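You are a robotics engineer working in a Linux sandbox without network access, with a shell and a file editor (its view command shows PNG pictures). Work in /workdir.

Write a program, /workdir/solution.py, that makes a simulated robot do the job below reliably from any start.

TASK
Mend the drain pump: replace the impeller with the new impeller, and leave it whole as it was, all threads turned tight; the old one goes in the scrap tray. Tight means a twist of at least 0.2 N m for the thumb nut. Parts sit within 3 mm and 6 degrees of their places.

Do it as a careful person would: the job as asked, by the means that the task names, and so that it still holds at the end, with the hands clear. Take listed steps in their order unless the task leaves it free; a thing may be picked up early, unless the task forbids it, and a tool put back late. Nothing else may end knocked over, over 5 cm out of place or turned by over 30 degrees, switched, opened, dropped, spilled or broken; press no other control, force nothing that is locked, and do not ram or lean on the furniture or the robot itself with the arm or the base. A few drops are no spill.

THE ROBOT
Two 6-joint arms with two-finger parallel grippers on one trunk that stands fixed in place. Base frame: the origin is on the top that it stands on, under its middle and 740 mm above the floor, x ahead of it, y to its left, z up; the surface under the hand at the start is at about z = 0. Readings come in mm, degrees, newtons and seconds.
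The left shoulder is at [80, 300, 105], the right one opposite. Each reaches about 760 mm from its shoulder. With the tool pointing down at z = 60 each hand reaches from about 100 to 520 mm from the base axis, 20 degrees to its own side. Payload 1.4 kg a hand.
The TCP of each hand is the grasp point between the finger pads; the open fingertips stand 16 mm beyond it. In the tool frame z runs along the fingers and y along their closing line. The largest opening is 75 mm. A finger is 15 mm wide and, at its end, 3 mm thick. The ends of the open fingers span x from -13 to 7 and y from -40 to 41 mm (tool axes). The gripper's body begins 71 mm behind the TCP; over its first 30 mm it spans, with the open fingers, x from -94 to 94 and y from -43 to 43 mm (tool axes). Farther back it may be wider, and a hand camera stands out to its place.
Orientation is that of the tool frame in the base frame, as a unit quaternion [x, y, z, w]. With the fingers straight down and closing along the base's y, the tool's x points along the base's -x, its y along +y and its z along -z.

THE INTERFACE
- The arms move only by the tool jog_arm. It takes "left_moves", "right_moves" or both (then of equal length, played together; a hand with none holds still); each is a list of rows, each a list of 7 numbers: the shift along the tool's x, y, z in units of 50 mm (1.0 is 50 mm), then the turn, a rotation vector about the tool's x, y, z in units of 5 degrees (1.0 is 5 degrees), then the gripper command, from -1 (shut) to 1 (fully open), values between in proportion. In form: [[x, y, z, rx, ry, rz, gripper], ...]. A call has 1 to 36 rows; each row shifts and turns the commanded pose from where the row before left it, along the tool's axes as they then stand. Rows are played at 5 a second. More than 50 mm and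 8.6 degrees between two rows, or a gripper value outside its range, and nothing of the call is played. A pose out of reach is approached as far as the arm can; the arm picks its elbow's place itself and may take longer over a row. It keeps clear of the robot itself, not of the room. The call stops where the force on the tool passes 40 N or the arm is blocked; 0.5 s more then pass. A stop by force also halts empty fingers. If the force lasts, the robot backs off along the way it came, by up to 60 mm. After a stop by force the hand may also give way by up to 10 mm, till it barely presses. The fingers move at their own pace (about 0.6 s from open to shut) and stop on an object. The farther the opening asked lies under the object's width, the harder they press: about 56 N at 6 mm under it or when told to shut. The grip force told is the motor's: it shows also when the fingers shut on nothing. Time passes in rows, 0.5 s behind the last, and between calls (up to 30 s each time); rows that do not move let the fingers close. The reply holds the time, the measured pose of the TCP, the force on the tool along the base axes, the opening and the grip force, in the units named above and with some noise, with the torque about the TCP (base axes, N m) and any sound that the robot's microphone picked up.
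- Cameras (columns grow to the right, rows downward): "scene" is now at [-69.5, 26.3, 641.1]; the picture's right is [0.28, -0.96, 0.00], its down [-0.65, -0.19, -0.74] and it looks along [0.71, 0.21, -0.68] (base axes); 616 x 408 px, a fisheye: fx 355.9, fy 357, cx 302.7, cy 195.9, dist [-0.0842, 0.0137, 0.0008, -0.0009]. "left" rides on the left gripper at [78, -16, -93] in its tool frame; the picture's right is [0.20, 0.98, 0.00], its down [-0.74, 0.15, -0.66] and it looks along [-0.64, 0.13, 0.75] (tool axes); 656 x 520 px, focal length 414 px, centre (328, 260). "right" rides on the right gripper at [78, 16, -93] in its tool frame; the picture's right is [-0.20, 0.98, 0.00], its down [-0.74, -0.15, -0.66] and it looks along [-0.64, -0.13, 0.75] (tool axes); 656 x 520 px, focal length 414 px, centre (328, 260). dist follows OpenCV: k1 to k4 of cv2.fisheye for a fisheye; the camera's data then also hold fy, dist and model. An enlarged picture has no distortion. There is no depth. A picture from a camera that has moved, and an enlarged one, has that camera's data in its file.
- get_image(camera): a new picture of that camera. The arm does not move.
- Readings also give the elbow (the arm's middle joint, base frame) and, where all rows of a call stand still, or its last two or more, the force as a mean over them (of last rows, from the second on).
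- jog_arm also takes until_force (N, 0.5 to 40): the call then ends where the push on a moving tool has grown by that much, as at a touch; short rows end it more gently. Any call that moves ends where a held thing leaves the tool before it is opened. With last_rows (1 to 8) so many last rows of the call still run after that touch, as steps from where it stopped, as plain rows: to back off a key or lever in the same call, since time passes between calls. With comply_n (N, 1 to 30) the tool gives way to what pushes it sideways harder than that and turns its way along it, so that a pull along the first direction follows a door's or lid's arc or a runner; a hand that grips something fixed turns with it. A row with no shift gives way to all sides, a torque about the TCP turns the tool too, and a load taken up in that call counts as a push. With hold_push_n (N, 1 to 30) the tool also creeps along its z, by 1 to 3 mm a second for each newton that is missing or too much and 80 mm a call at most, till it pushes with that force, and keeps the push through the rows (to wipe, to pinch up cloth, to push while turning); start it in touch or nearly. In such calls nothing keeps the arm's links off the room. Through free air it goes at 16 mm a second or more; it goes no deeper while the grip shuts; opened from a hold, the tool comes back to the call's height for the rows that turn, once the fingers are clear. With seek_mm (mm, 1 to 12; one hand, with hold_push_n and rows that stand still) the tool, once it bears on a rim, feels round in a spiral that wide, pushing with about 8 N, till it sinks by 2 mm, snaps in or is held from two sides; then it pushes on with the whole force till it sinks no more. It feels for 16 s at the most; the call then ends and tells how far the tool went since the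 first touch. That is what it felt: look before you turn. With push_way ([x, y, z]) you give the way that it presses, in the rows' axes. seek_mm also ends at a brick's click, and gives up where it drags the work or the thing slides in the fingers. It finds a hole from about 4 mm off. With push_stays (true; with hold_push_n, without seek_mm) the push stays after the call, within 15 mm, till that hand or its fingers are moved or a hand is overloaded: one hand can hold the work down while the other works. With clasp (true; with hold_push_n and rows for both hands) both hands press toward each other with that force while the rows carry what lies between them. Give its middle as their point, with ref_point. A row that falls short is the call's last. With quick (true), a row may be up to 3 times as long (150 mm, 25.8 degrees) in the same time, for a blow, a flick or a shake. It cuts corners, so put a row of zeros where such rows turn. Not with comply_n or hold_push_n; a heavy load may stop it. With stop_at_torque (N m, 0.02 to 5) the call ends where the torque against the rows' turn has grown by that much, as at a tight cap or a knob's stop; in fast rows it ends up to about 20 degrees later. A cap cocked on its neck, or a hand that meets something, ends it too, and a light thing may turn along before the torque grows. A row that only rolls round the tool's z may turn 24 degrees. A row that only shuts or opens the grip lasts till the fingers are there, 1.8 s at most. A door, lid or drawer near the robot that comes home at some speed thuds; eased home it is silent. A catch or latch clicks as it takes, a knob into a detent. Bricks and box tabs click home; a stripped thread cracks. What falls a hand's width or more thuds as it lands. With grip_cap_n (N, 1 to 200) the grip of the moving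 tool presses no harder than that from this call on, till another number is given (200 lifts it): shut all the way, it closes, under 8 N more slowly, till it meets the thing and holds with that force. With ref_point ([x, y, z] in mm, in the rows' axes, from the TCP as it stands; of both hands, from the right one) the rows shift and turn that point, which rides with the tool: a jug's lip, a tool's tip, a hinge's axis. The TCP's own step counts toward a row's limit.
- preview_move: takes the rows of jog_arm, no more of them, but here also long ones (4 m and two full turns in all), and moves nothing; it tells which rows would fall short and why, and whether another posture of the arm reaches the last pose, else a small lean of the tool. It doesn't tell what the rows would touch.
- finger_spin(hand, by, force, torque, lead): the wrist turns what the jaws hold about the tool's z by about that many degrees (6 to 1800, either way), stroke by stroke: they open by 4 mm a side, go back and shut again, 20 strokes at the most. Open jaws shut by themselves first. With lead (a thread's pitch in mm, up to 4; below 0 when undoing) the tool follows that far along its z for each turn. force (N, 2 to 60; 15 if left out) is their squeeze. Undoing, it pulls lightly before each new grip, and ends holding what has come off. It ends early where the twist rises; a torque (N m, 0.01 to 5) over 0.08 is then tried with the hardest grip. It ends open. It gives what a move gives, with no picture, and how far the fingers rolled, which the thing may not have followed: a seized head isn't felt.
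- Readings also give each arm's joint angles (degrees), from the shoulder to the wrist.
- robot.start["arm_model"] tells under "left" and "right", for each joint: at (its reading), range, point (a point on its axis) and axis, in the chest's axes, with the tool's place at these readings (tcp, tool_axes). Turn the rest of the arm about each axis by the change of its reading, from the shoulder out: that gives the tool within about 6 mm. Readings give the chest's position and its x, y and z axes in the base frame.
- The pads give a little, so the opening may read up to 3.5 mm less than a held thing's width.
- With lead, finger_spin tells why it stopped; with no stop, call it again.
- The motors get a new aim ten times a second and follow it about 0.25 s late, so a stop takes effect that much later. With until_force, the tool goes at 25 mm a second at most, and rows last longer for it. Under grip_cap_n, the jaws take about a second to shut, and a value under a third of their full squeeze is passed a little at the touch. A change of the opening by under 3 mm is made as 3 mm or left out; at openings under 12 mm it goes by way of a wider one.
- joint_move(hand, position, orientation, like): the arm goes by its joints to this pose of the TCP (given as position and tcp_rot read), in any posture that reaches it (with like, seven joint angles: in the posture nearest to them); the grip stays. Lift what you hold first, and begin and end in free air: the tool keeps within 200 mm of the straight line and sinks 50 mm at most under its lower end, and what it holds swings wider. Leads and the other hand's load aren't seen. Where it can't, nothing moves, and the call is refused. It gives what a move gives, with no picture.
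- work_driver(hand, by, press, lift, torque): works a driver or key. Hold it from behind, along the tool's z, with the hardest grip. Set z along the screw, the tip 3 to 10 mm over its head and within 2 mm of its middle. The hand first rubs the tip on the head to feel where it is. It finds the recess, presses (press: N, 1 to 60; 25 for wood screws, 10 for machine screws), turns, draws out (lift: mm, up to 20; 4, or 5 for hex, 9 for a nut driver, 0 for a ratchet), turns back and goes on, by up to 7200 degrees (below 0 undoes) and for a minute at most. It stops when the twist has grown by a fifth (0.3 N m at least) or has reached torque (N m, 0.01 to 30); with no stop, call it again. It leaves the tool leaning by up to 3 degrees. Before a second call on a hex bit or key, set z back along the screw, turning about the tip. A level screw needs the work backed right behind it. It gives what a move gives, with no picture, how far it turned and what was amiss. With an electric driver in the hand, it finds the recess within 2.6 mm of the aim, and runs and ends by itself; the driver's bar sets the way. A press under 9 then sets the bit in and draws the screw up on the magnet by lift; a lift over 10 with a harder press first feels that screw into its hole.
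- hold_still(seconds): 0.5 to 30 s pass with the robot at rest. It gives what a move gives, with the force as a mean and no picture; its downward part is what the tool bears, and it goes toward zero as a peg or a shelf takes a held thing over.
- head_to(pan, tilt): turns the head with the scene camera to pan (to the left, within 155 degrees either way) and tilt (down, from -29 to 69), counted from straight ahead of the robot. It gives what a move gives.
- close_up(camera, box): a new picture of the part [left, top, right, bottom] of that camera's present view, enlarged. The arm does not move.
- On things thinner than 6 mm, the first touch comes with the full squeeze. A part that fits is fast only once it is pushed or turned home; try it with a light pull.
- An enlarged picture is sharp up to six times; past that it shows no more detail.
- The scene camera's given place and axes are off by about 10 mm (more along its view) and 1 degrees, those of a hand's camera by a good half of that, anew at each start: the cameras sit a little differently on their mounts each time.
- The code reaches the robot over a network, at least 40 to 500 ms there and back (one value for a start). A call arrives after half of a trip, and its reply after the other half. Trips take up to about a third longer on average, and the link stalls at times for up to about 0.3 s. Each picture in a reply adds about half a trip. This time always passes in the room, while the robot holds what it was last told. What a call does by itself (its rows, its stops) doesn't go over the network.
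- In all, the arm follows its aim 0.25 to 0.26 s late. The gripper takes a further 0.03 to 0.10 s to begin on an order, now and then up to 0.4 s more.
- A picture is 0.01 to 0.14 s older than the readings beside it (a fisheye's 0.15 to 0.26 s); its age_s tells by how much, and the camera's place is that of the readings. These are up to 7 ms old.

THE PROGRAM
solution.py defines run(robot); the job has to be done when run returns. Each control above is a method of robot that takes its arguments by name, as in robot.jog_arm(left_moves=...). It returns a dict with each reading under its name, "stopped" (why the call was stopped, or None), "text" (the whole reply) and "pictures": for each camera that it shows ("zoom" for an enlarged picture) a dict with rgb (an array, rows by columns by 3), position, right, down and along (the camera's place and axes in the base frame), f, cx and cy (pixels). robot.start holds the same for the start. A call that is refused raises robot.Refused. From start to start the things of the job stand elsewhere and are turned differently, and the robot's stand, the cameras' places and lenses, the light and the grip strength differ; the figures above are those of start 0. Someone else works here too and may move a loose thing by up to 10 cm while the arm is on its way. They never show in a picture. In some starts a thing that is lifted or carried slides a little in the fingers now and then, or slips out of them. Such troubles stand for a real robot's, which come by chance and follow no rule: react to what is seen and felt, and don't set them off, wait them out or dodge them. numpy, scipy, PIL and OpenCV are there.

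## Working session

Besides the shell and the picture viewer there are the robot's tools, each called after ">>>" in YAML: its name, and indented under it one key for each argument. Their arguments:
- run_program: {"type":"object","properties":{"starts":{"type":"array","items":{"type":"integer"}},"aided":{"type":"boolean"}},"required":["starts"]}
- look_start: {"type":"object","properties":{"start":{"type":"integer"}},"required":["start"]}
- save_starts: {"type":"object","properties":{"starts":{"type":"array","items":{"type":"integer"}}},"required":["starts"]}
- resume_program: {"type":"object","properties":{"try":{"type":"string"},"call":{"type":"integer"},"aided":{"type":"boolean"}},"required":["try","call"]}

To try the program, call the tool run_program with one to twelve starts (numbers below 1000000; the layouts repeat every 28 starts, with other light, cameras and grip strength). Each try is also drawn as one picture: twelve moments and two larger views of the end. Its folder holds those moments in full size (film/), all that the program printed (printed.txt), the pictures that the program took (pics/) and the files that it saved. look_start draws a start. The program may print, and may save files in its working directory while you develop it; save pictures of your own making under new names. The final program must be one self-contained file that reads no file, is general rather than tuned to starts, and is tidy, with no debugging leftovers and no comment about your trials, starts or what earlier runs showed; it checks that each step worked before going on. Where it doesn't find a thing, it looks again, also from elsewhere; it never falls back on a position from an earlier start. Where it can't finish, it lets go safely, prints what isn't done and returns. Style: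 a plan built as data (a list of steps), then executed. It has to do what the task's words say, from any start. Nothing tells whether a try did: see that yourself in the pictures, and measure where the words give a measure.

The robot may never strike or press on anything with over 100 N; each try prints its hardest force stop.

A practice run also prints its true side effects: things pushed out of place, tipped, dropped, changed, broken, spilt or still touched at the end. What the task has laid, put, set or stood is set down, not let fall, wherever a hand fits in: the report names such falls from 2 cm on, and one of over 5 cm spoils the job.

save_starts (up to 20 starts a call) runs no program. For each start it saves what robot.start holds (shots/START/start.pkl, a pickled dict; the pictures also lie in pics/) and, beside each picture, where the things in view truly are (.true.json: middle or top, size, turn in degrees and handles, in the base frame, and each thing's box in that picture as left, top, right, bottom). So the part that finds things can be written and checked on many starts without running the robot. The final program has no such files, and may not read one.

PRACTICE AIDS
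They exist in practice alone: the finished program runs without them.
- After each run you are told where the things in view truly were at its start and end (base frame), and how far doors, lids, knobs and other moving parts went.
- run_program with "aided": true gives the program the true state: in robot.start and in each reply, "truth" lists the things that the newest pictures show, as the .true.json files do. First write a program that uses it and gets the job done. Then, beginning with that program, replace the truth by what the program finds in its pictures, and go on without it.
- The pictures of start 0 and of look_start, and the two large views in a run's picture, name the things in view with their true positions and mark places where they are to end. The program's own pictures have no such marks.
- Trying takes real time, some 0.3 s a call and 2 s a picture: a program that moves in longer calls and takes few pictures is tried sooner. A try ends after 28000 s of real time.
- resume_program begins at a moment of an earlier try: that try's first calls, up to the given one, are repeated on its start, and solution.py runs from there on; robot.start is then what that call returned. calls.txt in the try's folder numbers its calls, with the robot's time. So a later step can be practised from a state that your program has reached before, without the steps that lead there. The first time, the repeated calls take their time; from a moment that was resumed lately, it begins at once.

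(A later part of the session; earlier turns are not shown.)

View /tmp/m.png

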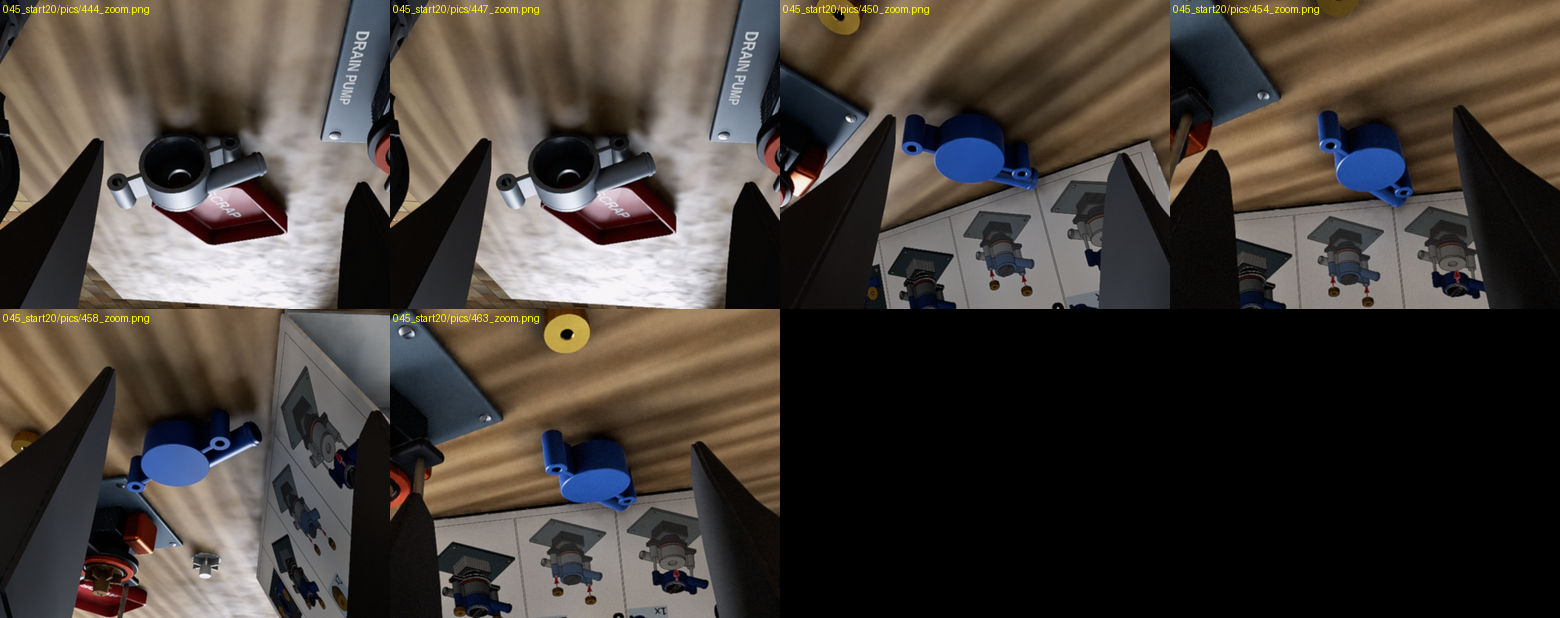

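```bash
cd /workdir && wc -l src/* && cat src/10_geometry.py src/20_shapes.py
```

```text
  153 src/10_geometry.py
  145 src/20_shapes.py
  239 src/30_vision.py
  191 src/40_arm.py
  191 src/50_things.py
  213 src/60_bench.py
  192 src/70_scout.py
  315 src/75_skills.py
   59 src/80_plan.py
 1698 total
"""Mend the drain pump: swap its impeller, scrap the old one, and close it up tight.

Lengths are in mm and angles in degrees. A pose is a 4 x 4 matrix.
"""
from collections import namedtuple
from contextlib import suppress
from functools import lru_cache, partial
from itertools import product

import cv2
import numpy as np
from scipy.spatial.transform import Rotation


class Trouble(Exception):
    """A step did not work."""


# ---------------------------------------------------------------- geometry

def rx(angle):
    c, s = np.cos(np.radians(angle)), np.sin(np.radians(angle))
    return np.array([[1, 0, 0], [0, c, -s], [0, s, c]])


def ry(angle):
    c, s = np.cos(np.radians(angle)), np.sin(np.radians(angle))
    return np.array([[c, 0, s], [0, 1, 0], [-s, 0, c]])


def rz(angle):
    c, s = np.cos(np.radians(angle)), np.sin(np.radians(angle))
    return np.array([[c, -s, 0], [s, c, 0], [0, 0, 1]])


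def frame(R=np.eye(3), p=(0, 0, 0)):
    T = np.eye(4)
    T[:3, :3], T[:3, 3] = R, p
    return T


def shift(x=0, y=0, z=0):
    return frame(p=(x, y, z))


def inv(T):
    return frame(T[:3, :3].T, -T[:3, :3].T @ T[:3, 3])


def act(T, points):
    return np.asarray(points, float) @ T[:3, :3].T + T[:3, 3]


def twist(v):
    return frame(Rotation.from_rotvec(v[3:], degrees=True).as_matrix(), v[:3])


def untwist(T):
    return np.r_[T[:3, 3], Rotation.from_matrix(T[:3, :3]).as_rotvec(degrees=True)]


def norm(v, axis=None):
    return np.linalg.norm(v, axis=axis)


def wrap(angle, period=360):
    return (angle + period / 2) % period - period / 2


def heading(T):
    return np.degrees(np.arctan2(T[1, 0], T[0, 0]))


def lean(T):
    """The angle between a pose's z and the upright."""
    return np.degrees(np.arccos(np.clip(T[2, 2], -1, 1)))


def standing(xy, yaw=0, z=0):
    return frame(rz(yaw), (xy[0], xy[1], z))


def pointing_down(p, yaw, tilt=0):
    """A tool pose; with a tilt the fingers point away from the hand's camera."""
    return frame(rz(yaw) @ np.diag([-1., 1, -1]) @ ry(-tilt), p)


def between(A, B, mm, degrees=6):
    """Poses along the straight way from A to B, without A."""
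    v = untwist(inv(A) @ B)
    n = int(np.ceil(max(norm(v[:3]) / mm, norm(v[3:]) / degrees, 1e-6)))
    return [A @ twist(v * (i + 1) / n) for i in range(n)]


# -------------------------------------------------------------- kinematics

SIDE = {'left': 1, 'right': -1}
LIMITS = np.array([[-148, 173], [-88, 118], [2, 175], [-88, 88], [2, 178], [-118, 118]], float)
UPPER_ARM, FOREARM, FOREARM_BEND, WRIST = 264.0, 252.24, 13.76, 74.0
WRIST_TO_TCP, WRIST_MOTOR = np.array([44.2, 0, 166.2]), np.array([-70, 0, 0])


def arm_root(side):
    return np.array([60., 300 * SIDE[side], 105])


def arm_chain(side, q):
    """The tool's pose, and the places of shoulder, elbow, both wrist joints and the motor that juts out there."""
    s = SIDE[side]
    R = rz(-s * q[0])
    joints = [arm_root(side) + R @ [20, 0, 0]]
    links = (0, 0, UPPER_ARM), ry(-FOREARM_BEND) @ [0, 0, FOREARM], (0, 0, WRIST)
    for angle, link in zip(q[1:4], links):
        R = R @ ry(angle)
        joints.append(joints[-1] + R @ link)
    joints.append(joints[-1] + R @ WRIST_MOTOR)
    R = R @ rx(-s * (q[4] - 90)) @ rz(-s * q[5])
    return frame(R, joints[3] + R @ WRIST_TO_TCP), np.array(joints)


def forward(side, q):
    return arm_chain(side, q)[0]


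def inverse(side, T):
    """Joint angles for a tool pose; beyond reach, the elbow's angle is out of range."""
    s, R = SIDE[side], T[:3, :3]
    w = T[:3, 3] - R @ WRIST_TO_TCP - arm_root(side)
    swing = np.degrees(np.arctan2(w[1], w[0]))
    R = rz(-swing) @ R
    yaw = np.degrees(np.arcsin(np.clip(-R[1, 2], -1, 1)))
    pitch = np.degrees(np.arctan2(R[0, 2], R[2, 2])) % 360
    R = rx(-yaw) @ ry(-pitch) @ R
    roll = np.degrees(np.arctan2(R[1, 0], R[0, 0]))
    out = np.hypot(w[0], w[1]) - 20 - WRIST * np.sin(np.radians(pitch))
    up = w[2] - WRIST * np.cos(np.radians(pitch))
    c = (out ** 2 + up ** 2 - UPPER_ARM ** 2 - FOREARM ** 2) / (2 * UPPER_ARM * FOREARM)
    bend = np.arccos(c) if abs(c) <= 1 else -1.
    shoulder = np.degrees(np.arctan2(out, up) - np.arctan2(FOREARM * np.sin(bend), UPPER_ARM + FOREARM * c))
    elbow = np.degrees(bend) + FOREARM_BEND
    return np.array([-s * swing, shoulder, elbow, pitch - shoulder - elbow, 90 - s * yaw, -s * roll])


def joint_room(q):
    """How far the nearest joint is from its end."""
    return min((q - LIMITS[:, 0]).min(), (LIMITS[:, 1] - q).min())


def joint_steps(a, b, degrees):
    n = int(abs(b - a).max() / degrees) + 1
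    return [a + (b - a) * (i + 1) / n for i in range(n)]


# ------------------------------------------------------------------ shapes

Solid = namedtuple('Solid', 'round colour R centre half')
ROD_AXES = {'x': ry(90), 'y': rx(-90), 'z': np.eye(3)}


def rod(colour, radius, low, high, at=(0, 0), axis='z'):
    centre = np.insert(np.array(at, float), 'xyz'.index(axis), (low + high) / 2)
    return Solid(True, colour, ROD_AXES[axis], centre, np.array([radius, radius, (high - low) / 2]))


def block(colour, x, y, z, R=np.eye(3)):
    spans = np.array([x, y, z], float)
    return Solid(False, colour, R, R @ spans.mean(1), (spans[:, 1] - spans[:, 0]) / 2)


def strut(a, b, radius):
    """A rod from one point to another."""
    way = np.subtract(b, a)
    R = rz(np.degrees(np.arctan2(way[1], way[0]))) @ ry(np.degrees(np.arccos(way[2] / norm(way))))
    return Solid(True, 'robot', R, np.add(a, b) / 2, np.array([radius, radius, norm(way) / 2]))


def both(size):
    return -size, size


def hole(radius, z, at=(0, 0)):
    return rod('black', radius, z, z + .05, at)


def moved(shape, T):
    return [s._replace(R=T[:3, :3] @ s.R, centre=act(T, s.centre)) for s in shape]


def grown(shape, mm):
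    return [s._replace(half=s.half + mm) for s in shape]


def bounds(shape):
    """The lowest and highest x, y and z of a shape."""
    corners = np.array([s.centre + way * (abs(s.R) @ s.half) for s in shape for way in both(1)])
    return np.c_[corners.min(0), corners.max(0)]


def impeller(colour):
    vanes = [block(colour, both(18.5), both(1), (0, 12), rz(angle)) for angle in (30, 90, 150)]
    return [rod(colour, 18.9, 0, 1.8), rod(colour, 7.2, 0, 23.8), *vanes]


# Each shape stands on z = 0, with the line of the pump's two studs along x.
STUD, STUD_TOP = 46, 138
BASE = [
    block('slate', both(75), both(49.9), (0, 4.5)),
    block('black', both(29.9), both(22.1), (4.5, 33)),
    block('copper', both(18), (22, 42.8), (8.7, 39.6)),
    rod('black', 17, 33, 52.5),
    rod('black', 32.9, 52.5, 59.1),
    block('black', both(55.2), both(10.1), (53.6, 58.7)),
    rod('orange', 29.1, 59.1, 64.1),
    hole(23.2, 64.1),
    rod('steel', 2.9, 64.1, 77.3),
    *[rod('steel', 4, 4.5, 6.2, (x, y)) for x in both(65.5) for y in both(40.2)],
    *[rod('steel', 2.6, 58.7, 137.1, (x, 0)) for x in both(STUD)]]
VOLUTE = [
    rod('grey', 27.9, 0, 30),
    block('grey', both(40), both(1.5), (0, 30)),
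    rod('grey', 9.3, 0, 65.7, (18.5, 13.6), 'x'),
    *[rod('grey', 8, 0, 30, (x, 0)) for x in both(STUD)],
    *[hole(3.4, 30, (x, 0)) for x in both(STUD)],
    hole(9.2, 30)]
CHAMBER = [
    rod('blue', 27.6, 0, 26.1),
    block('blue', both(40), both(1.5), (0, 28.7)),
    rod('blue', 9.4, -67.5, 0, (-18.2, 14.2), 'x'),
    rod('black', 20.4, 26.1, 29.9),
    block('black', both(2.8), both(17.8), (29.9, 33.4)),
    *[rod('blue', 8, 0, 29.9, (x, 0)) for x in both(STUD)],
    *[hole(3.4, 29.9, (x, 0)) for x in both(STUD)]]
NUT = [rod('brass', 12.7, 5.4, 15), rod('brass', 7.1, 0, 5.4), hole(3, 15), hole(3, -.05)]
TRAY_FLOOR = 4
TRAY = [
    block('red', both(53), both(48), (0, TRAY_FLOOR)),
    *[rod('red', 6, 0, 21.5, (x, y)) for x in both(49) for y in both(44)],
    *[block('red', (52.5, 55), both(44), (0, 21.5), rz(angle)) for angle in (0, 180)],
    *[block('red', both(49), (47.5, 50), (0, 21.5), rz(angle)) for angle in (0, 180)]]
LEAFLET = [block('white', both(210), (0, 2), (0, 306), rx(-30)), block('white', both(210), (4, 193), (0, 2))]

# What the robot keeps its hands out of: the mast, its foot and the feet of the arms.
MAST = strut((33, 0, 0), (-188, 0, 600), 28)
STAND = [
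    MAST,
    rod('robot', 60, -50, 70, (-8, 0)),
    *[rod('robot', 67, -50, 135, (60, y)) for y in both(300)],
    *[rod('robot', 52, y - 110, y + 110, (60, 25), 'y') for y in both(300)]]

# The outer front edge and the inner back edge of a finger; y counts from its pad.
FINGER_EDGES = (
    np.array([[5.4, 3.53, 14], [5.38, 4.59, 8], [5.4, 6.01, 0], [5.32, 7.45, -8], [5.62, 10.31, -16],
              [5.56, 14.6, -26], [5.6, 18.75, -36], [5.54, 22.99, -46]]),
    np.array([[-9.17, .06, 14], [-21.84, .37, 0], [-34.64, 1.33, -14], [-47.53, 2.17, -28]]))


# ------------------------------------------------------------ keeping clear

class Obstacles:
    def __init__(self, solids):
        self.round, _, self.R, self.centre, self.half = (np.array(column) for column in zip(*solids))

    def gaps(self, balls):
        """How far each ball, given as x, y, z and radius, is from the nearest solid."""
        p = abs((balls[:, :3] - self.centre[:, None]) @ self.R)
        p[self.round, :, 0] = p[self.round, :, 1] = norm(p[self.round, :, :2], 2)
        d = p - self.half[:, None]
        d[self.round, :, 1] = -np.inf
        return (norm(np.maximum(d, 0), 2) + np.minimum(d.max(2), 0)).min(0) - balls[:, 3]


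@lru_cache(None)
def hand_balls(side, opening):
    """Balls that fill a hand and its camera, in the tool's frame."""
    balls = [(x, y, -92, 22) for x in (-74, -44, -14) for y in both(22)]
    balls += [(-44, 0, -130, 45), (20, 0, -92, 22), (52, -10 * SIDE[side], -95, 22), (87, -18 * SIDE[side], -104, 24)]
    balls += [(x, y, -63, 6) for x in range(-100, 1, 20) for y in both(opening / 2 + 19)]
    for z, thickness in (16, 3), (8, 5), (0, 6), (-10, 8), (-22, 12), (-36, 18), (-52, 24):
        back, r = -7 - .9 * (17 - z), thickness / 2
        balls += product(np.linspace(back + r, 5.4 - r, int(2 - back / 14)), both(opening / 2 + r), [z], [r])
    return np.array(balls, float)


def arm_balls(side, q, hand):
    """The balls of a hand, followed by those of its arm, and the places of the arm's joints."""
    T, joints = arm_chain(side, q)
    along, radii = [.65, 1, 1.25, 1.5, 1.75, 2, 3, 3.5, 4], [40, 55, 42, 40, 40, 48, 42, 40, 40]
    links = [np.interp(along, range(5), column) for column in joints.T]
    return np.r_[np.c_[act(T, hand[:, :3]), hand[:, 3]], np.c_[(*links, radii)]], joints


def arm_solids(side, q):
    T, joints = arm_chain(side, q)
    links = [strut(a + .15 * (a - b), b + .15 * (b - a), 48) for a, b in zip(joints[:-1], joints[1:])]
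    return [*links, *moved([block('robot', (-105, 110), both(55), (-150, -60)),
                            block('robot', (-70, 6), both(60), (-60, 18))], T)]
```

```bash
cd /workdir && cat src/30_vision.py src/40_arm.py
```

```text
# ------------------------------------------------ fitting shapes to pictures

Edges = namedtuple('Edges', 'points pixels normals weights')
Fit = namedtuple('Fit', 'pose cov score count')
POOR_IN_SHADING = 'black', 'orange', 'red'
EDGE_GAP, REACHES = 3.5, (10, 8, 6, 4, 3, 2)  # pixels
GLIMPSED, SEEN, FOUND, SURELY_FOUND = .4, .5, .6, .75  # scores of a fit


class Picture:
    """A picture without distortion. Poses given to it are in its camera's frame."""

    def __init__(self, data, scale=1):
        self.rgb = cv2.resize(data['rgb'], None, fx=scale, fy=scale, interpolation=cv2.INTER_AREA)
        self.f, self.centre = data['f'] * scale, np.array([data['cx'], data['cy']]) * scale - .5
        self.size = np.array(self.rgb.shape[1::-1])
        U, _, V = np.linalg.svd(np.c_[data['right'], data['down'], data['along']])
        self.camera = frame(U @ V, data['position'])
        self.hidden = np.zeros(self.rgb.shape[:2], np.uint8)
        root = np.sqrt(cv2.GaussianBlur(self.rgb.astype(np.float32), (0, 0), .7) + 8)
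        grey = root.mean(2, keepdims=True)
        self.tones = np.concatenate([grey, 1.2 * (root - grey)], 2)
        self.ridge_maps = None

    def project(self, points):
        return points[..., :2] / np.maximum(points[..., 2:], 1) * self.f + self.centre

    def rays(self, pixels):
        return np.c_[(pixels - self.centre) / self.f, np.ones(len(pixels))]

    def hide(self, points, margin):
        """Leave the hull of these points out of all fits."""
        hull = cv2.convexHull(self.project(points).clip(-5000, 5000).astype(np.int32))
        cv2.fillConvexPoly(self.hidden, hull, 1)
        cv2.polylines(self.hidden, [hull], True, 1, 2 * margin)

    def shows(self, pixels):
        inside = ((pixels > 4) & (pixels < self.size - 5)).all(1)
        u, v = pixels[inside].round().astype(int).T
        inside[inside] = self.hidden[v, u] == 0
        return inside

    def cast(self, bodies, pixels):
        """Depth, solid's number and face normal of the first thing under each pixel."""
        rays = self.rays(pixels)
        depth, which, normal = np.full(len(rays), 1e9), np.full(len(rays), -1), np.zeros((len(rays), 3))
        for k, (solid, T) in enumerate((s, T) for shape, T in bodies for s in shape):
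            R = T[:3, :3] @ solid.R
            o, d = -(act(T, solid.centre) @ R) / solid.half, rays @ R / solid.half
            d[abs(d) < 1e-12] = 1e-12
            a, b = (-1 - o) / d, (1 - o) / d
            near, far = np.minimum(a, b), np.maximum(a, b)
            if solid.round:
                A, B = d[:, 0] ** 2 + d[:, 1] ** 2, d[:, :2] @ o[:2]
                D = B * B - A * (o[:2] @ o[:2] - 1)
                root = np.sqrt(np.maximum(D, 0))
                near[:, 0] = near[:, 1] = np.where(D > 0, (-B - root) / A, 1e9)
                far[:, 0] = far[:, 1] = (root - B) / A
            t = near.max(1)
            hit = np.flatnonzero((t < far.min(1)) & (t > 0) & (t < depth))
            face = near[hit].argmax(1)
            n = np.eye(3)[face] * -np.sign(d[hit])
            if solid.round:
                n = np.where(face[:, None] < 2, (o + t[hit, None] * d[hit]) * [1, 1, 0], n)
            depth[hit], which[hit], normal[hit] = t[hit], k, n @ R.T
        return depth, which, normal

    def across(self, T, points, tangents):
        """Pixels and edge normals of points, and whether their edge is seen from its side."""
        seen = act(T, points)
        pixels = self.project(seen)
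        step = self.project(act(T, points + .1 * tangents)) - pixels
        length, depth = norm(step, 1) + 1e-9, seen[:, 2]
        return pixels, step[:, ::-1] * [1, -1] / length[:, None], (depth > 20) & (length * depth > .02 * self.f)

    def edges(self, shape, T, others=()):
        """The edges of a shape that should show, every few pixels."""
        step = EDGE_GAP * norm(act(T, shape[0].centre)) / self.f
        lines = [outline(solid, inv(T)[:3, 3], step) for solid in shape]
        points, tangents = (np.vstack(part) for part in zip(*lines))
        owner = np.repeat(np.arange(len(shape)), [len(p) for p, _ in lines])
        pixels, normals, ok = self.across(T, points, tangents)
        ok &= self.shows(pixels)
        points, owner, pixels, normals = points[ok], owner[ok], pixels[ok], normals[ok]
        bodies = [(shape, T), *others]
        beside = pixels + np.array([-2.5, -.3, .3, 2.5])[:, None, None] * normals
        depth, which, face = self.cast(bodies, beside.reshape(-1, 2))
        depth, which, face = depth.reshape(4, -1), which.reshape(4, -1), face.reshape(4, -1, 3)
        colour = np.array([s.colour for body in bodies for s in body[0]] + [''])[which]
        crease = ((face[:-1] * face[1:]).sum(2) < .6) & (which[:-1] >= 0) & (which[1:] >= 0) & (colour[1:] != 'red')
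        contrast = colour[:-1] != colour[1:]
        ok = (which[1:3] == owner).any(0) & (depth[1:3].min(0) > act(T, points)[:, 2] - 2.5)
        ok &= ~(crease | contrast)[::2].any(0)
        ok &= contrast[1] | ((crease[1] | (abs(depth[1] - depth[2]) > 4)) & ~np.isin(colour[1], POOR_IN_SHADING))
        return Edges(points[ok], pixels[ok], normals[ok], np.where(contrast[1], 1, .5)[ok])

    def match(self, edges, reach):
        """For each edge point the nearest strong change of tone across it, and its strength."""
        steps = np.arange(-reach - 2, reach + 2.01, .5)
        along, profile = edges.normals[:, ::-1] * [1, -1], 0
        for k in (-1.2, 0, 1.2):
            at = ((edges.pixels + k * along)[:, None] + steps[:, None] * edges.normals[:, None]).astype(np.float32)
            profile = profile + cv2.remap(self.tones, at, None, cv2.INTER_LINEAR, borderMode=cv2.BORDER_REPLICATE) / 3
        change, steps = norm(profile[:, 4:] - profile[:, :-4], 2), steps[3:-3]
        before, here, after = change[:, :-2], change[:, 1:-1], change[:, 2:]
        merit = ((here >= after) & (here > before)) * np.minimum(here, 2) * np.exp(-.5 * (steps / (.8 * reach)) ** 2)
        best = np.arange(len(merit)), merit.argmax(1)
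        a, b, c = before[best], here[best], after[best]
        offset = steps[best[1]] + .25 * np.clip((a - c) / np.minimum(a - 2 * b + c, -1e-6), -1, 1)
        return edges.pixels + offset[:, None] * edges.normals, (merit[best] > 0) * np.clip((b - .25) / .75, 0, 1)

    def support(self, edges, chance=.45):
        """How many pixels' length of the edges the picture bears out, beyond the share that chance would."""
        if not len(edges.points):
            return 0
        goals, strength = self.match(edges, 3)
        return EDGE_GAP * (strength * (norm(goals - edges.pixels, 1) < 2) - chance) @ edges.weights

    def ridges(self):
        """Half-size maps of edge strength, for eight directions."""
        if self.ridge_maps is None:
            soft = cv2.GaussianBlur(self.tones, (0, 0), 1.2)
            gx, gy = cv2.Sobel(soft, -1, 1, 0) / 8, cv2.Sobel(soft, -1, 0, 1) / 8
            maps = []
            for angle in np.arange(8) * np.pi / 8:
                c, s = np.float32([np.cos(angle), np.sin(angle)])
                m = np.clip(norm(gx * c + gy * s, 2) - 1.5 * norm(gy * c - gx * s, 2), 0, .35) * (self.hidden == 0)
                m = cv2.GaussianBlur(cv2.dilate(m, np.ones((3, 3))), (0, 0), 1.5)[::2, ::2]
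                maps.append(m - .7 * cv2.blur(m, (15, 15)))
            self.ridge_maps = np.array(maps)
        return self.ridge_maps

    def slide(self, edges, T, reach, scales):
        """Votes and poses, got by sliding and scaling the edges over the picture."""
        k, pad = int(reach / 2), 40
        maps = np.pad(self.ridges(), ((0, 0), (k + pad, k + pad), (k + pad, k + pad)))
        way = np.round(np.arctan2(edges.normals[:, 1], edges.normals[:, 0]) / np.pi * 8).astype(int) % 8
        middle = act(T, edges.points.mean(0))
        for scale in scales:
            scaled = frame(p=middle * (1 / scale - 1)) @ T
            at = (self.project(act(scaled, edges.points)) / 2).round().astype(int) + pad
            at = at.clip(0, np.array(maps.shape[:0:-1]) - 2 * k - 1)
            votes = sum(w * maps[a, v:v + 2 * k + 1, u:u + 2 * k + 1] for (u, v), a, w in zip(at, way, edges.weights))
            v, u = np.unravel_index(votes.argmax(), votes.shape)
            step = np.array([u - k, v - k]) * 2 * middle[2] / scale / self.f
            yield votes.max() / np.sqrt(edges.weights.sum()), shift(*step) @ scaled

    def refine(self, edges_at, expected, cov, T, reaches=REACHES):
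        """Pull a pose onto the picture's edges; cov tells how far it may be from the expected one."""
        trust = np.linalg.inv(cov)
        for reach in reaches:
            edges = edges_at(T)
            if len(edges.points) < 12:
                return Fit(expected, cov, 0, 0)
            goals, strength = self.match(edges, reach)
            strength = strength * edges.weights
            for _ in range(4):
                seen = act(T, edges.points)
                miss = ((goals - self.project(seen)) * edges.normals).sum(1)
                slope = np.c_[edges.normals, -(edges.normals * seen[:, :2]).sum(1) / seen[:, 2]]
                slope = slope * (self.f / seen[:, 2:]) @ T[:3, :3]
                J = np.c_[slope, np.radians(np.cross(edges.points, slope))]
                w = strength / (1 + (miss / max(.6, reach / 3)) ** 2) ** 2 / 3
                H = J.T @ (J * w[:, None]) + trust
                T = T @ twist(np.linalg.solve(H, J.T @ (w * miss) - trust @ untwist(inv(expected) @ T)))
        return Fit(T, np.linalg.inv(H), (strength * (abs(miss) < 1)).sum() / edges.weights.sum(), len(miss))

    def fit(self, edges_at, expected, cov, wide=0, scales=(.89, .925, .96, 1, 1.04, 1.08, 1.12), turns=(np.eye(3),)):
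        """The best pose near the expected one, or within so many pixels of it at one of these turns."""
        slid = []
        for guess in [expected @ frame(turn) for turn in turns if wide]:
            edges = edges_at(guess)
            if len(edges.points) >= 12:
                slid += [(votes, guess, T) for votes, T in self.slide(edges, guess, wide, scales)]
        starts = [(0, expected, expected), *sorted(slid, key=lambda start: -start[0])[:4]]
        return best_fit(self.refine(edges_at, guess, cov, T) for _, guess, T in starts)


def best_fit(fits):
    return max(fits, key=lambda fit: fit.score)


def outline(solid, eye, step):
    """Points and tangents on a solid's edges and silhouettes."""
    points, tangents = [], []

    def line(through, axis):
        n = max(1, int(2 * solid.half[axis] / step))
        row = np.tile(np.array(through, float), (n, 1))
        row[:, axis] = (np.arange(n) + .5) / n * 2 - 1
        points.append(row)
        tangents.append(np.tile(np.eye(3)[axis], (n, 1)))

    if solid.round:
        a = np.linspace(0, 2 * np.pi, max(10, int(2 * np.pi * solid.half[0] / step)), endpoint=False)
        for end in both(1):
            points.append(np.c_[np.cos(a), np.sin(a), np.full(len(a), end)])
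            tangents.append(np.c_[-np.sin(a), np.cos(a), 0 * a])
        x, y, _ = (eye - solid.centre) @ solid.R / solid.half
        if np.hypot(x, y) > 1:
            for a in np.arctan2(y, x) + np.array(both(np.arccos(1 / np.hypot(x, y)))):
                line((np.cos(a), np.sin(a), 0), 2)
    else:
        for axis in range(3):
            for u in both(1):
                for v in both(1):
                    line(np.insert([u, v], axis, 0), axis)
    return np.vstack(points) * solid.half @ solid.R.T + solid.centre, np.vstack(tangents) @ solid.R.T


def finger_edges(picture, T, width):
    """The silhouettes of both fingers, as their own camera sees them."""
    points, tangents = [], []
    for side in both(1):
        for line in FINGER_EDGES:
            line = (line + [0, width / 2, 0]) * [1, side, 1]
            for a, b in zip(line[:-1], line[1:]):
                n = int(abs(a[2] - b[2]) / 1.5)
                points.append(a + (np.arange(n)[:, None] + .5) / n * (b - a))
                tangents.append(np.tile((b - a) / norm(b - a), (n, 1)))
    points = np.vstack(points)
    pixels, normals, ok = picture.across(T, points, np.vstack(tangents))
    ok &= picture.shows(pixels) & ((points[:, 0] > 0) | (np.sign(points[:, 1]) * inv(T)[1, 3] < width / 2 - 6))
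    return Edges(points[ok], pixels[ok], normals[ok], np.ones(ok.sum()))


def hide_gripper(picture, T, width):
    tip = [[5.4, 0, 17], [-7, 0, 17], [5.4, 3, 17], [5.4, 7.5, -8], [5.4, 0, -8], [-29, 1, -8]]
    root = [[5.4, 7.5, -8], [5.4, 0, -8], [-29, 1, -8], [5.5, 26, -52], [5.5, 26, -70], [5.5, 2, -70], [-78, 4, -60]]
    for side in both(1):
        for hull in (tip, root):
            picture.hide(act(T, (np.array(hull) + [0, width / 2, 0]) * [1, side, 1]), 4)
    picture.hide(act(T, [[x, y, z] for x in (-100, 4) for y in both(62) for z in (-57, -75)]), 4)


def spread(*deviations):
    return np.diag(np.square(np.array(deviations, float)))


# --------------------------------------------------------------------- arms

OPEN = 75
STIFFNESS = np.radians([80, 80, 80, 10, 10, 10])  # N m a degree
FRICTION = np.array([.3, .6, .55, .6, .5, .4])  # how far a joint stays behind its aim
PLAY = np.array([.13, 0, 0, .03, .07, .03])  # how far a link stays behind its motor


class Arm:
    """One soft arm. Its true joint angles are its readings plus offsets that its camera keeps up to date."""

    def __init__(self, robot, side):
        self.robot, self.side, self.opening = robot, side, OPEN
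        self.offsets, self.doubt = np.zeros(6), spread(1.2, 1.5, 1.5, 2.5, 2, 2.5)
        self.q, self.play, self.heard, self.dead_ends = None, np.zeros(6), '', []
        self.note(robot.start)
        self.command = forward(side, self.q)
        self.mount = inv(self.command) @ Picture(robot.start['pictures'][side]).camera
        self.eye = self.mount

    def note(self, reply):
        R = Rotation.from_quat(reply[self.side + '_tcp_rot']).as_matrix()
        q = inverse(self.side, frame(R, reply[self.side + '_position']))
        if self.q is not None:
            play = np.clip(self.play + q - self.q, -PLAY, PLAY)
            self.offsets, self.play = self.offsets + self.play - play, play
            self.doubt = self.doubt + spread(.5, .6, .6, .7, .6, .7) * min(1, .03 + norm(q - self.q) / 40)
        self.q, self.width, self.angles = q, reply[self.side + '_width'], list(reply[self.side + '_joint angles'])
        self.moment = np.array(reply[self.side + '_moment'])
        self.heard += str(reply.get('heard', ''))
        return reply

    @property
    def pose(self):
        return forward(self.side, self.q + self.offsets)

    def joints(self, T):
        """The readings at which the tool truly has this pose."""
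        return inverse(self.side, T) - self.offsets

    def slopes(self):
        """How the tool shifts and turns, along the base's axes, with each joint."""
        R, T = self.pose[:3, :3], self.pose
        steps = [untwist(inv(T) @ forward(self.side, self.q + self.offsets + .01 * e)) / .01 for e in np.eye(6)]
        return np.array([np.r_[R @ step[:3], R @ step[3:]] for step in steps]).T

    def rows(self, aims, mm=45, degrees=8.3):
        rows, grip = [], float(np.clip(self.opening / OPEN * 2 - 1, -1, 1))
        for aim in aims:
            for T in between(self.command, aim, mm, degrees):
                rows.append([*(untwist(inv(self.command) @ T) / [50, 50, 50, 5, 5, 5]).tolist(), grip])
                self.command = T
        return rows

    def jog(self, rows, **options):
        """Play rows. Returns False if a torque that was watched for cut them short."""
        for i in range(0, len(rows), 36):
            reply = self.note(self.robot.jog_arm(**{self.side + '_moves': rows[i:i + 36]}, **options))
            if reply['stopped']:
                self.resume_command()
                if 'torque grew' in reply['stopped']:
                    return False
                raise Trouble(reply['stopped'])
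            if 'out of reach' in reply['text']:
                self.resume_command()
                self.dead_ends.append(self.q)
                raise Trouble(f'the {self.side} arm cannot go on this way')
        return True

    def aim(self, q):
        return forward(self.side, np.clip(q, LIMITS[:, 0] + .3, LIMITS[:, 1] - .3))

    def follow(self, path, wait=0, **options):
        """Go through joint readings, leading each joint by what its friction holds back."""
        aims = [self.aim(q + FRICTION * np.clip((q - last) / .35, -1, 1)) for last, q in zip([self.q, *path], path)]
        sizes = (60, 25) if options.get('quick') else ()
        return self.jog(self.rows([self.command] * wait + aims, *sizes), **options)

    def line(self, T, mm=15):
        """Move the tool straight to a pose, by so many mm a row."""
        self.follow([self.joints(P) for P in between(self.pose, T, mm)])

    def miss(self, T):
        """How far the tool's place and heading are from a pose, by parts and in all."""
        miss = np.r_[(T - self.pose)[:3, 3], wrap(heading(T) - heading(self.pose))]
        return miss, norm(miss * [1, 1, .4, .7])

    def nudge(self, T, mm):
        """Correct a small miss to within so many mm. Friction holds the joints that are not needed."""
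        used, lead = [0, 1, 3, 5], np.zeros(6)
        for _ in range(4):
            miss, far = self.miss(T)
            if far < mm:
                break
            step = np.zeros(6)
            step[used] = np.linalg.solve(self.slopes()[[0, 1, 2, 5]][:, used], miss)
            way = np.sign(step) * (abs(step) > np.array([.11, .3, 1, .13, 1, .8]) * mm)
            lead = np.where(way == np.sign(lead), lead + way * .15, .7 * way * FRICTION)
            self.jog(self.rows([self.aim(self.q + step + lead)]))

    def raised(self, T, mm):
        """A pose, raised by the shoulder alone; along that way the tool does not stray."""
        return forward(self.side, inverse(self.side, T) + np.eye(6)[1] * mm / self.slopes()[2, 1])

    def lower(self, T, beyond=20):
        """Go down toward a pose until the tool stays behind its aim. Returns its height over the pose."""
        aim, lags = self.pose[2, 3] - T[2, 3], [3]
        while aim > -beyond and lags[-1] < np.median(lags) + 4:
            aim -= 10 if aim > 16 and len(lags) > 3 else 4
            self.follow([self.joints(shift(z=aim) @ T)])
            lags.append(self.pose[2, 3] - T[2, 3] - aim)
        return self.pose[2, 3] - T[2, 3]

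    def pull(self, most):
        """Aim ever higher, by so many mm at most. Tells whether the tool came along."""
        start = self.pose
        for aim in range(9, most + 1, 5):
            self.follow([self.joints(shift(z=aim) @ start)])
            if self.pose[2, 3] - start[2, 3] > aim / 3:
                return True
        self.relax()
        return False

    def press(self, T, force):
        """Bear straight down with so many newtons on something that holds the tool at this pose."""
        torques = -force * np.degrees(self.slopes()[2]) / 1000
        self.jog(self.rows([self.aim(self.joints(T) + torques / STIFFNESS)], 6, 2))

    def relax(self):
        """Stop pressing on whatever the tool touches."""
        self.jog(self.rows([self.aim(self.q)]))

    def fingers(self, opening):
        self.opening = opening
        self.jog(self.rows([self.command]))

    def grip(self, thing):
        self.fingers(0 if thing.tipped else thing.grasp.width - 10)
        if thing.tipped:
            thing.grasp = thing.grasp._replace(width=max(self.width, 10))
        if not self.holds(thing):
            raise Trouble(f'the fingers did not get hold of the {thing.name}')

    def holds(self, thing):
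        return -5 < self.width - thing.grasp.width < 4

    def resume_command(self):
        """Make the commanded pose known: rows only tell how it changes, their sum drifts, and a stop moves it."""
        self.command = self.aim(self.q)
        self.note(self.robot.joint_move(
            hand=self.side, like=self.angles, position=self.command[:3, 3].tolist(),
            orientation=Rotation.from_matrix(self.command[:3, :3]).as_quat().tolist()))

    def look(self, lens=np.asarray):
        data = self.robot.get_image(camera=self.side)['pictures'][self.side]
        picture = Picture(dict(data, rgb=lens(data['rgb'])))
        picture.camera = self.pose @ self.eye
        hide_gripper(picture, inv(self.eye), self.width)
        return picture

    def find_eye(self):
        """Measure where the camera sits on the hand, from the fingers in its picture."""
        picture = Picture(self.robot.get_image(camera=self.side)['pictures'][self.side])
        fit = picture.fit(lambda T: finger_edges(picture, T, self.width), inv(self.mount),
                          spread(8, 8, 8, .4, .4, .4), 70, np.arange(.84, 1.19, .03))
        if fit.score > .7:
            self.eye = inv(fit.pose)
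        return fit.score > .7

    def sight(self, picture, shape, place, others, wide, slack):
        """Correct the joint offsets by a shape, and its place as far as slack allows. Returns the fit and the place."""
        def view(offsets):
            return inv(forward(self.side, self.q + offsets) @ self.eye) @ place
        expected = view(self.offsets)
        J = np.array([untwist(inv(expected) @ view(self.offsets + .01 * e)) / .01 for e in np.eye(6)]).T
        prior = J @ self.doubt @ J.T + slack
        edges_at = partial(picture.edges, shape, others=others)
        fit = picture.fit(edges_at, expected, prior)
        if fit.score < SURELY_FOUND:
            fit = picture.fit(edges_at, expected, prior, wide)
        if fit.score < SURELY_FOUND:
            fit = best_fit([fit, picture.refine(edges_at, expected, prior, fit.pose, (20, 15, *REACHES))])
        if fit.score > SEEN:
            place = place @ twist(slack @ np.linalg.solve(prior, untwist(inv(expected) @ fit.pose)))
            picture.camera = place @ inv(fit.pose)
            self.offsets = inverse(self.side, picture.camera @ inv(self.eye)) - self.q
            gain = np.linalg.solve(prior, J @ self.doubt).T
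            self.doubt = self.doubt - gain @ (prior - fit.cov) @ gain.T
        return fit, place
```

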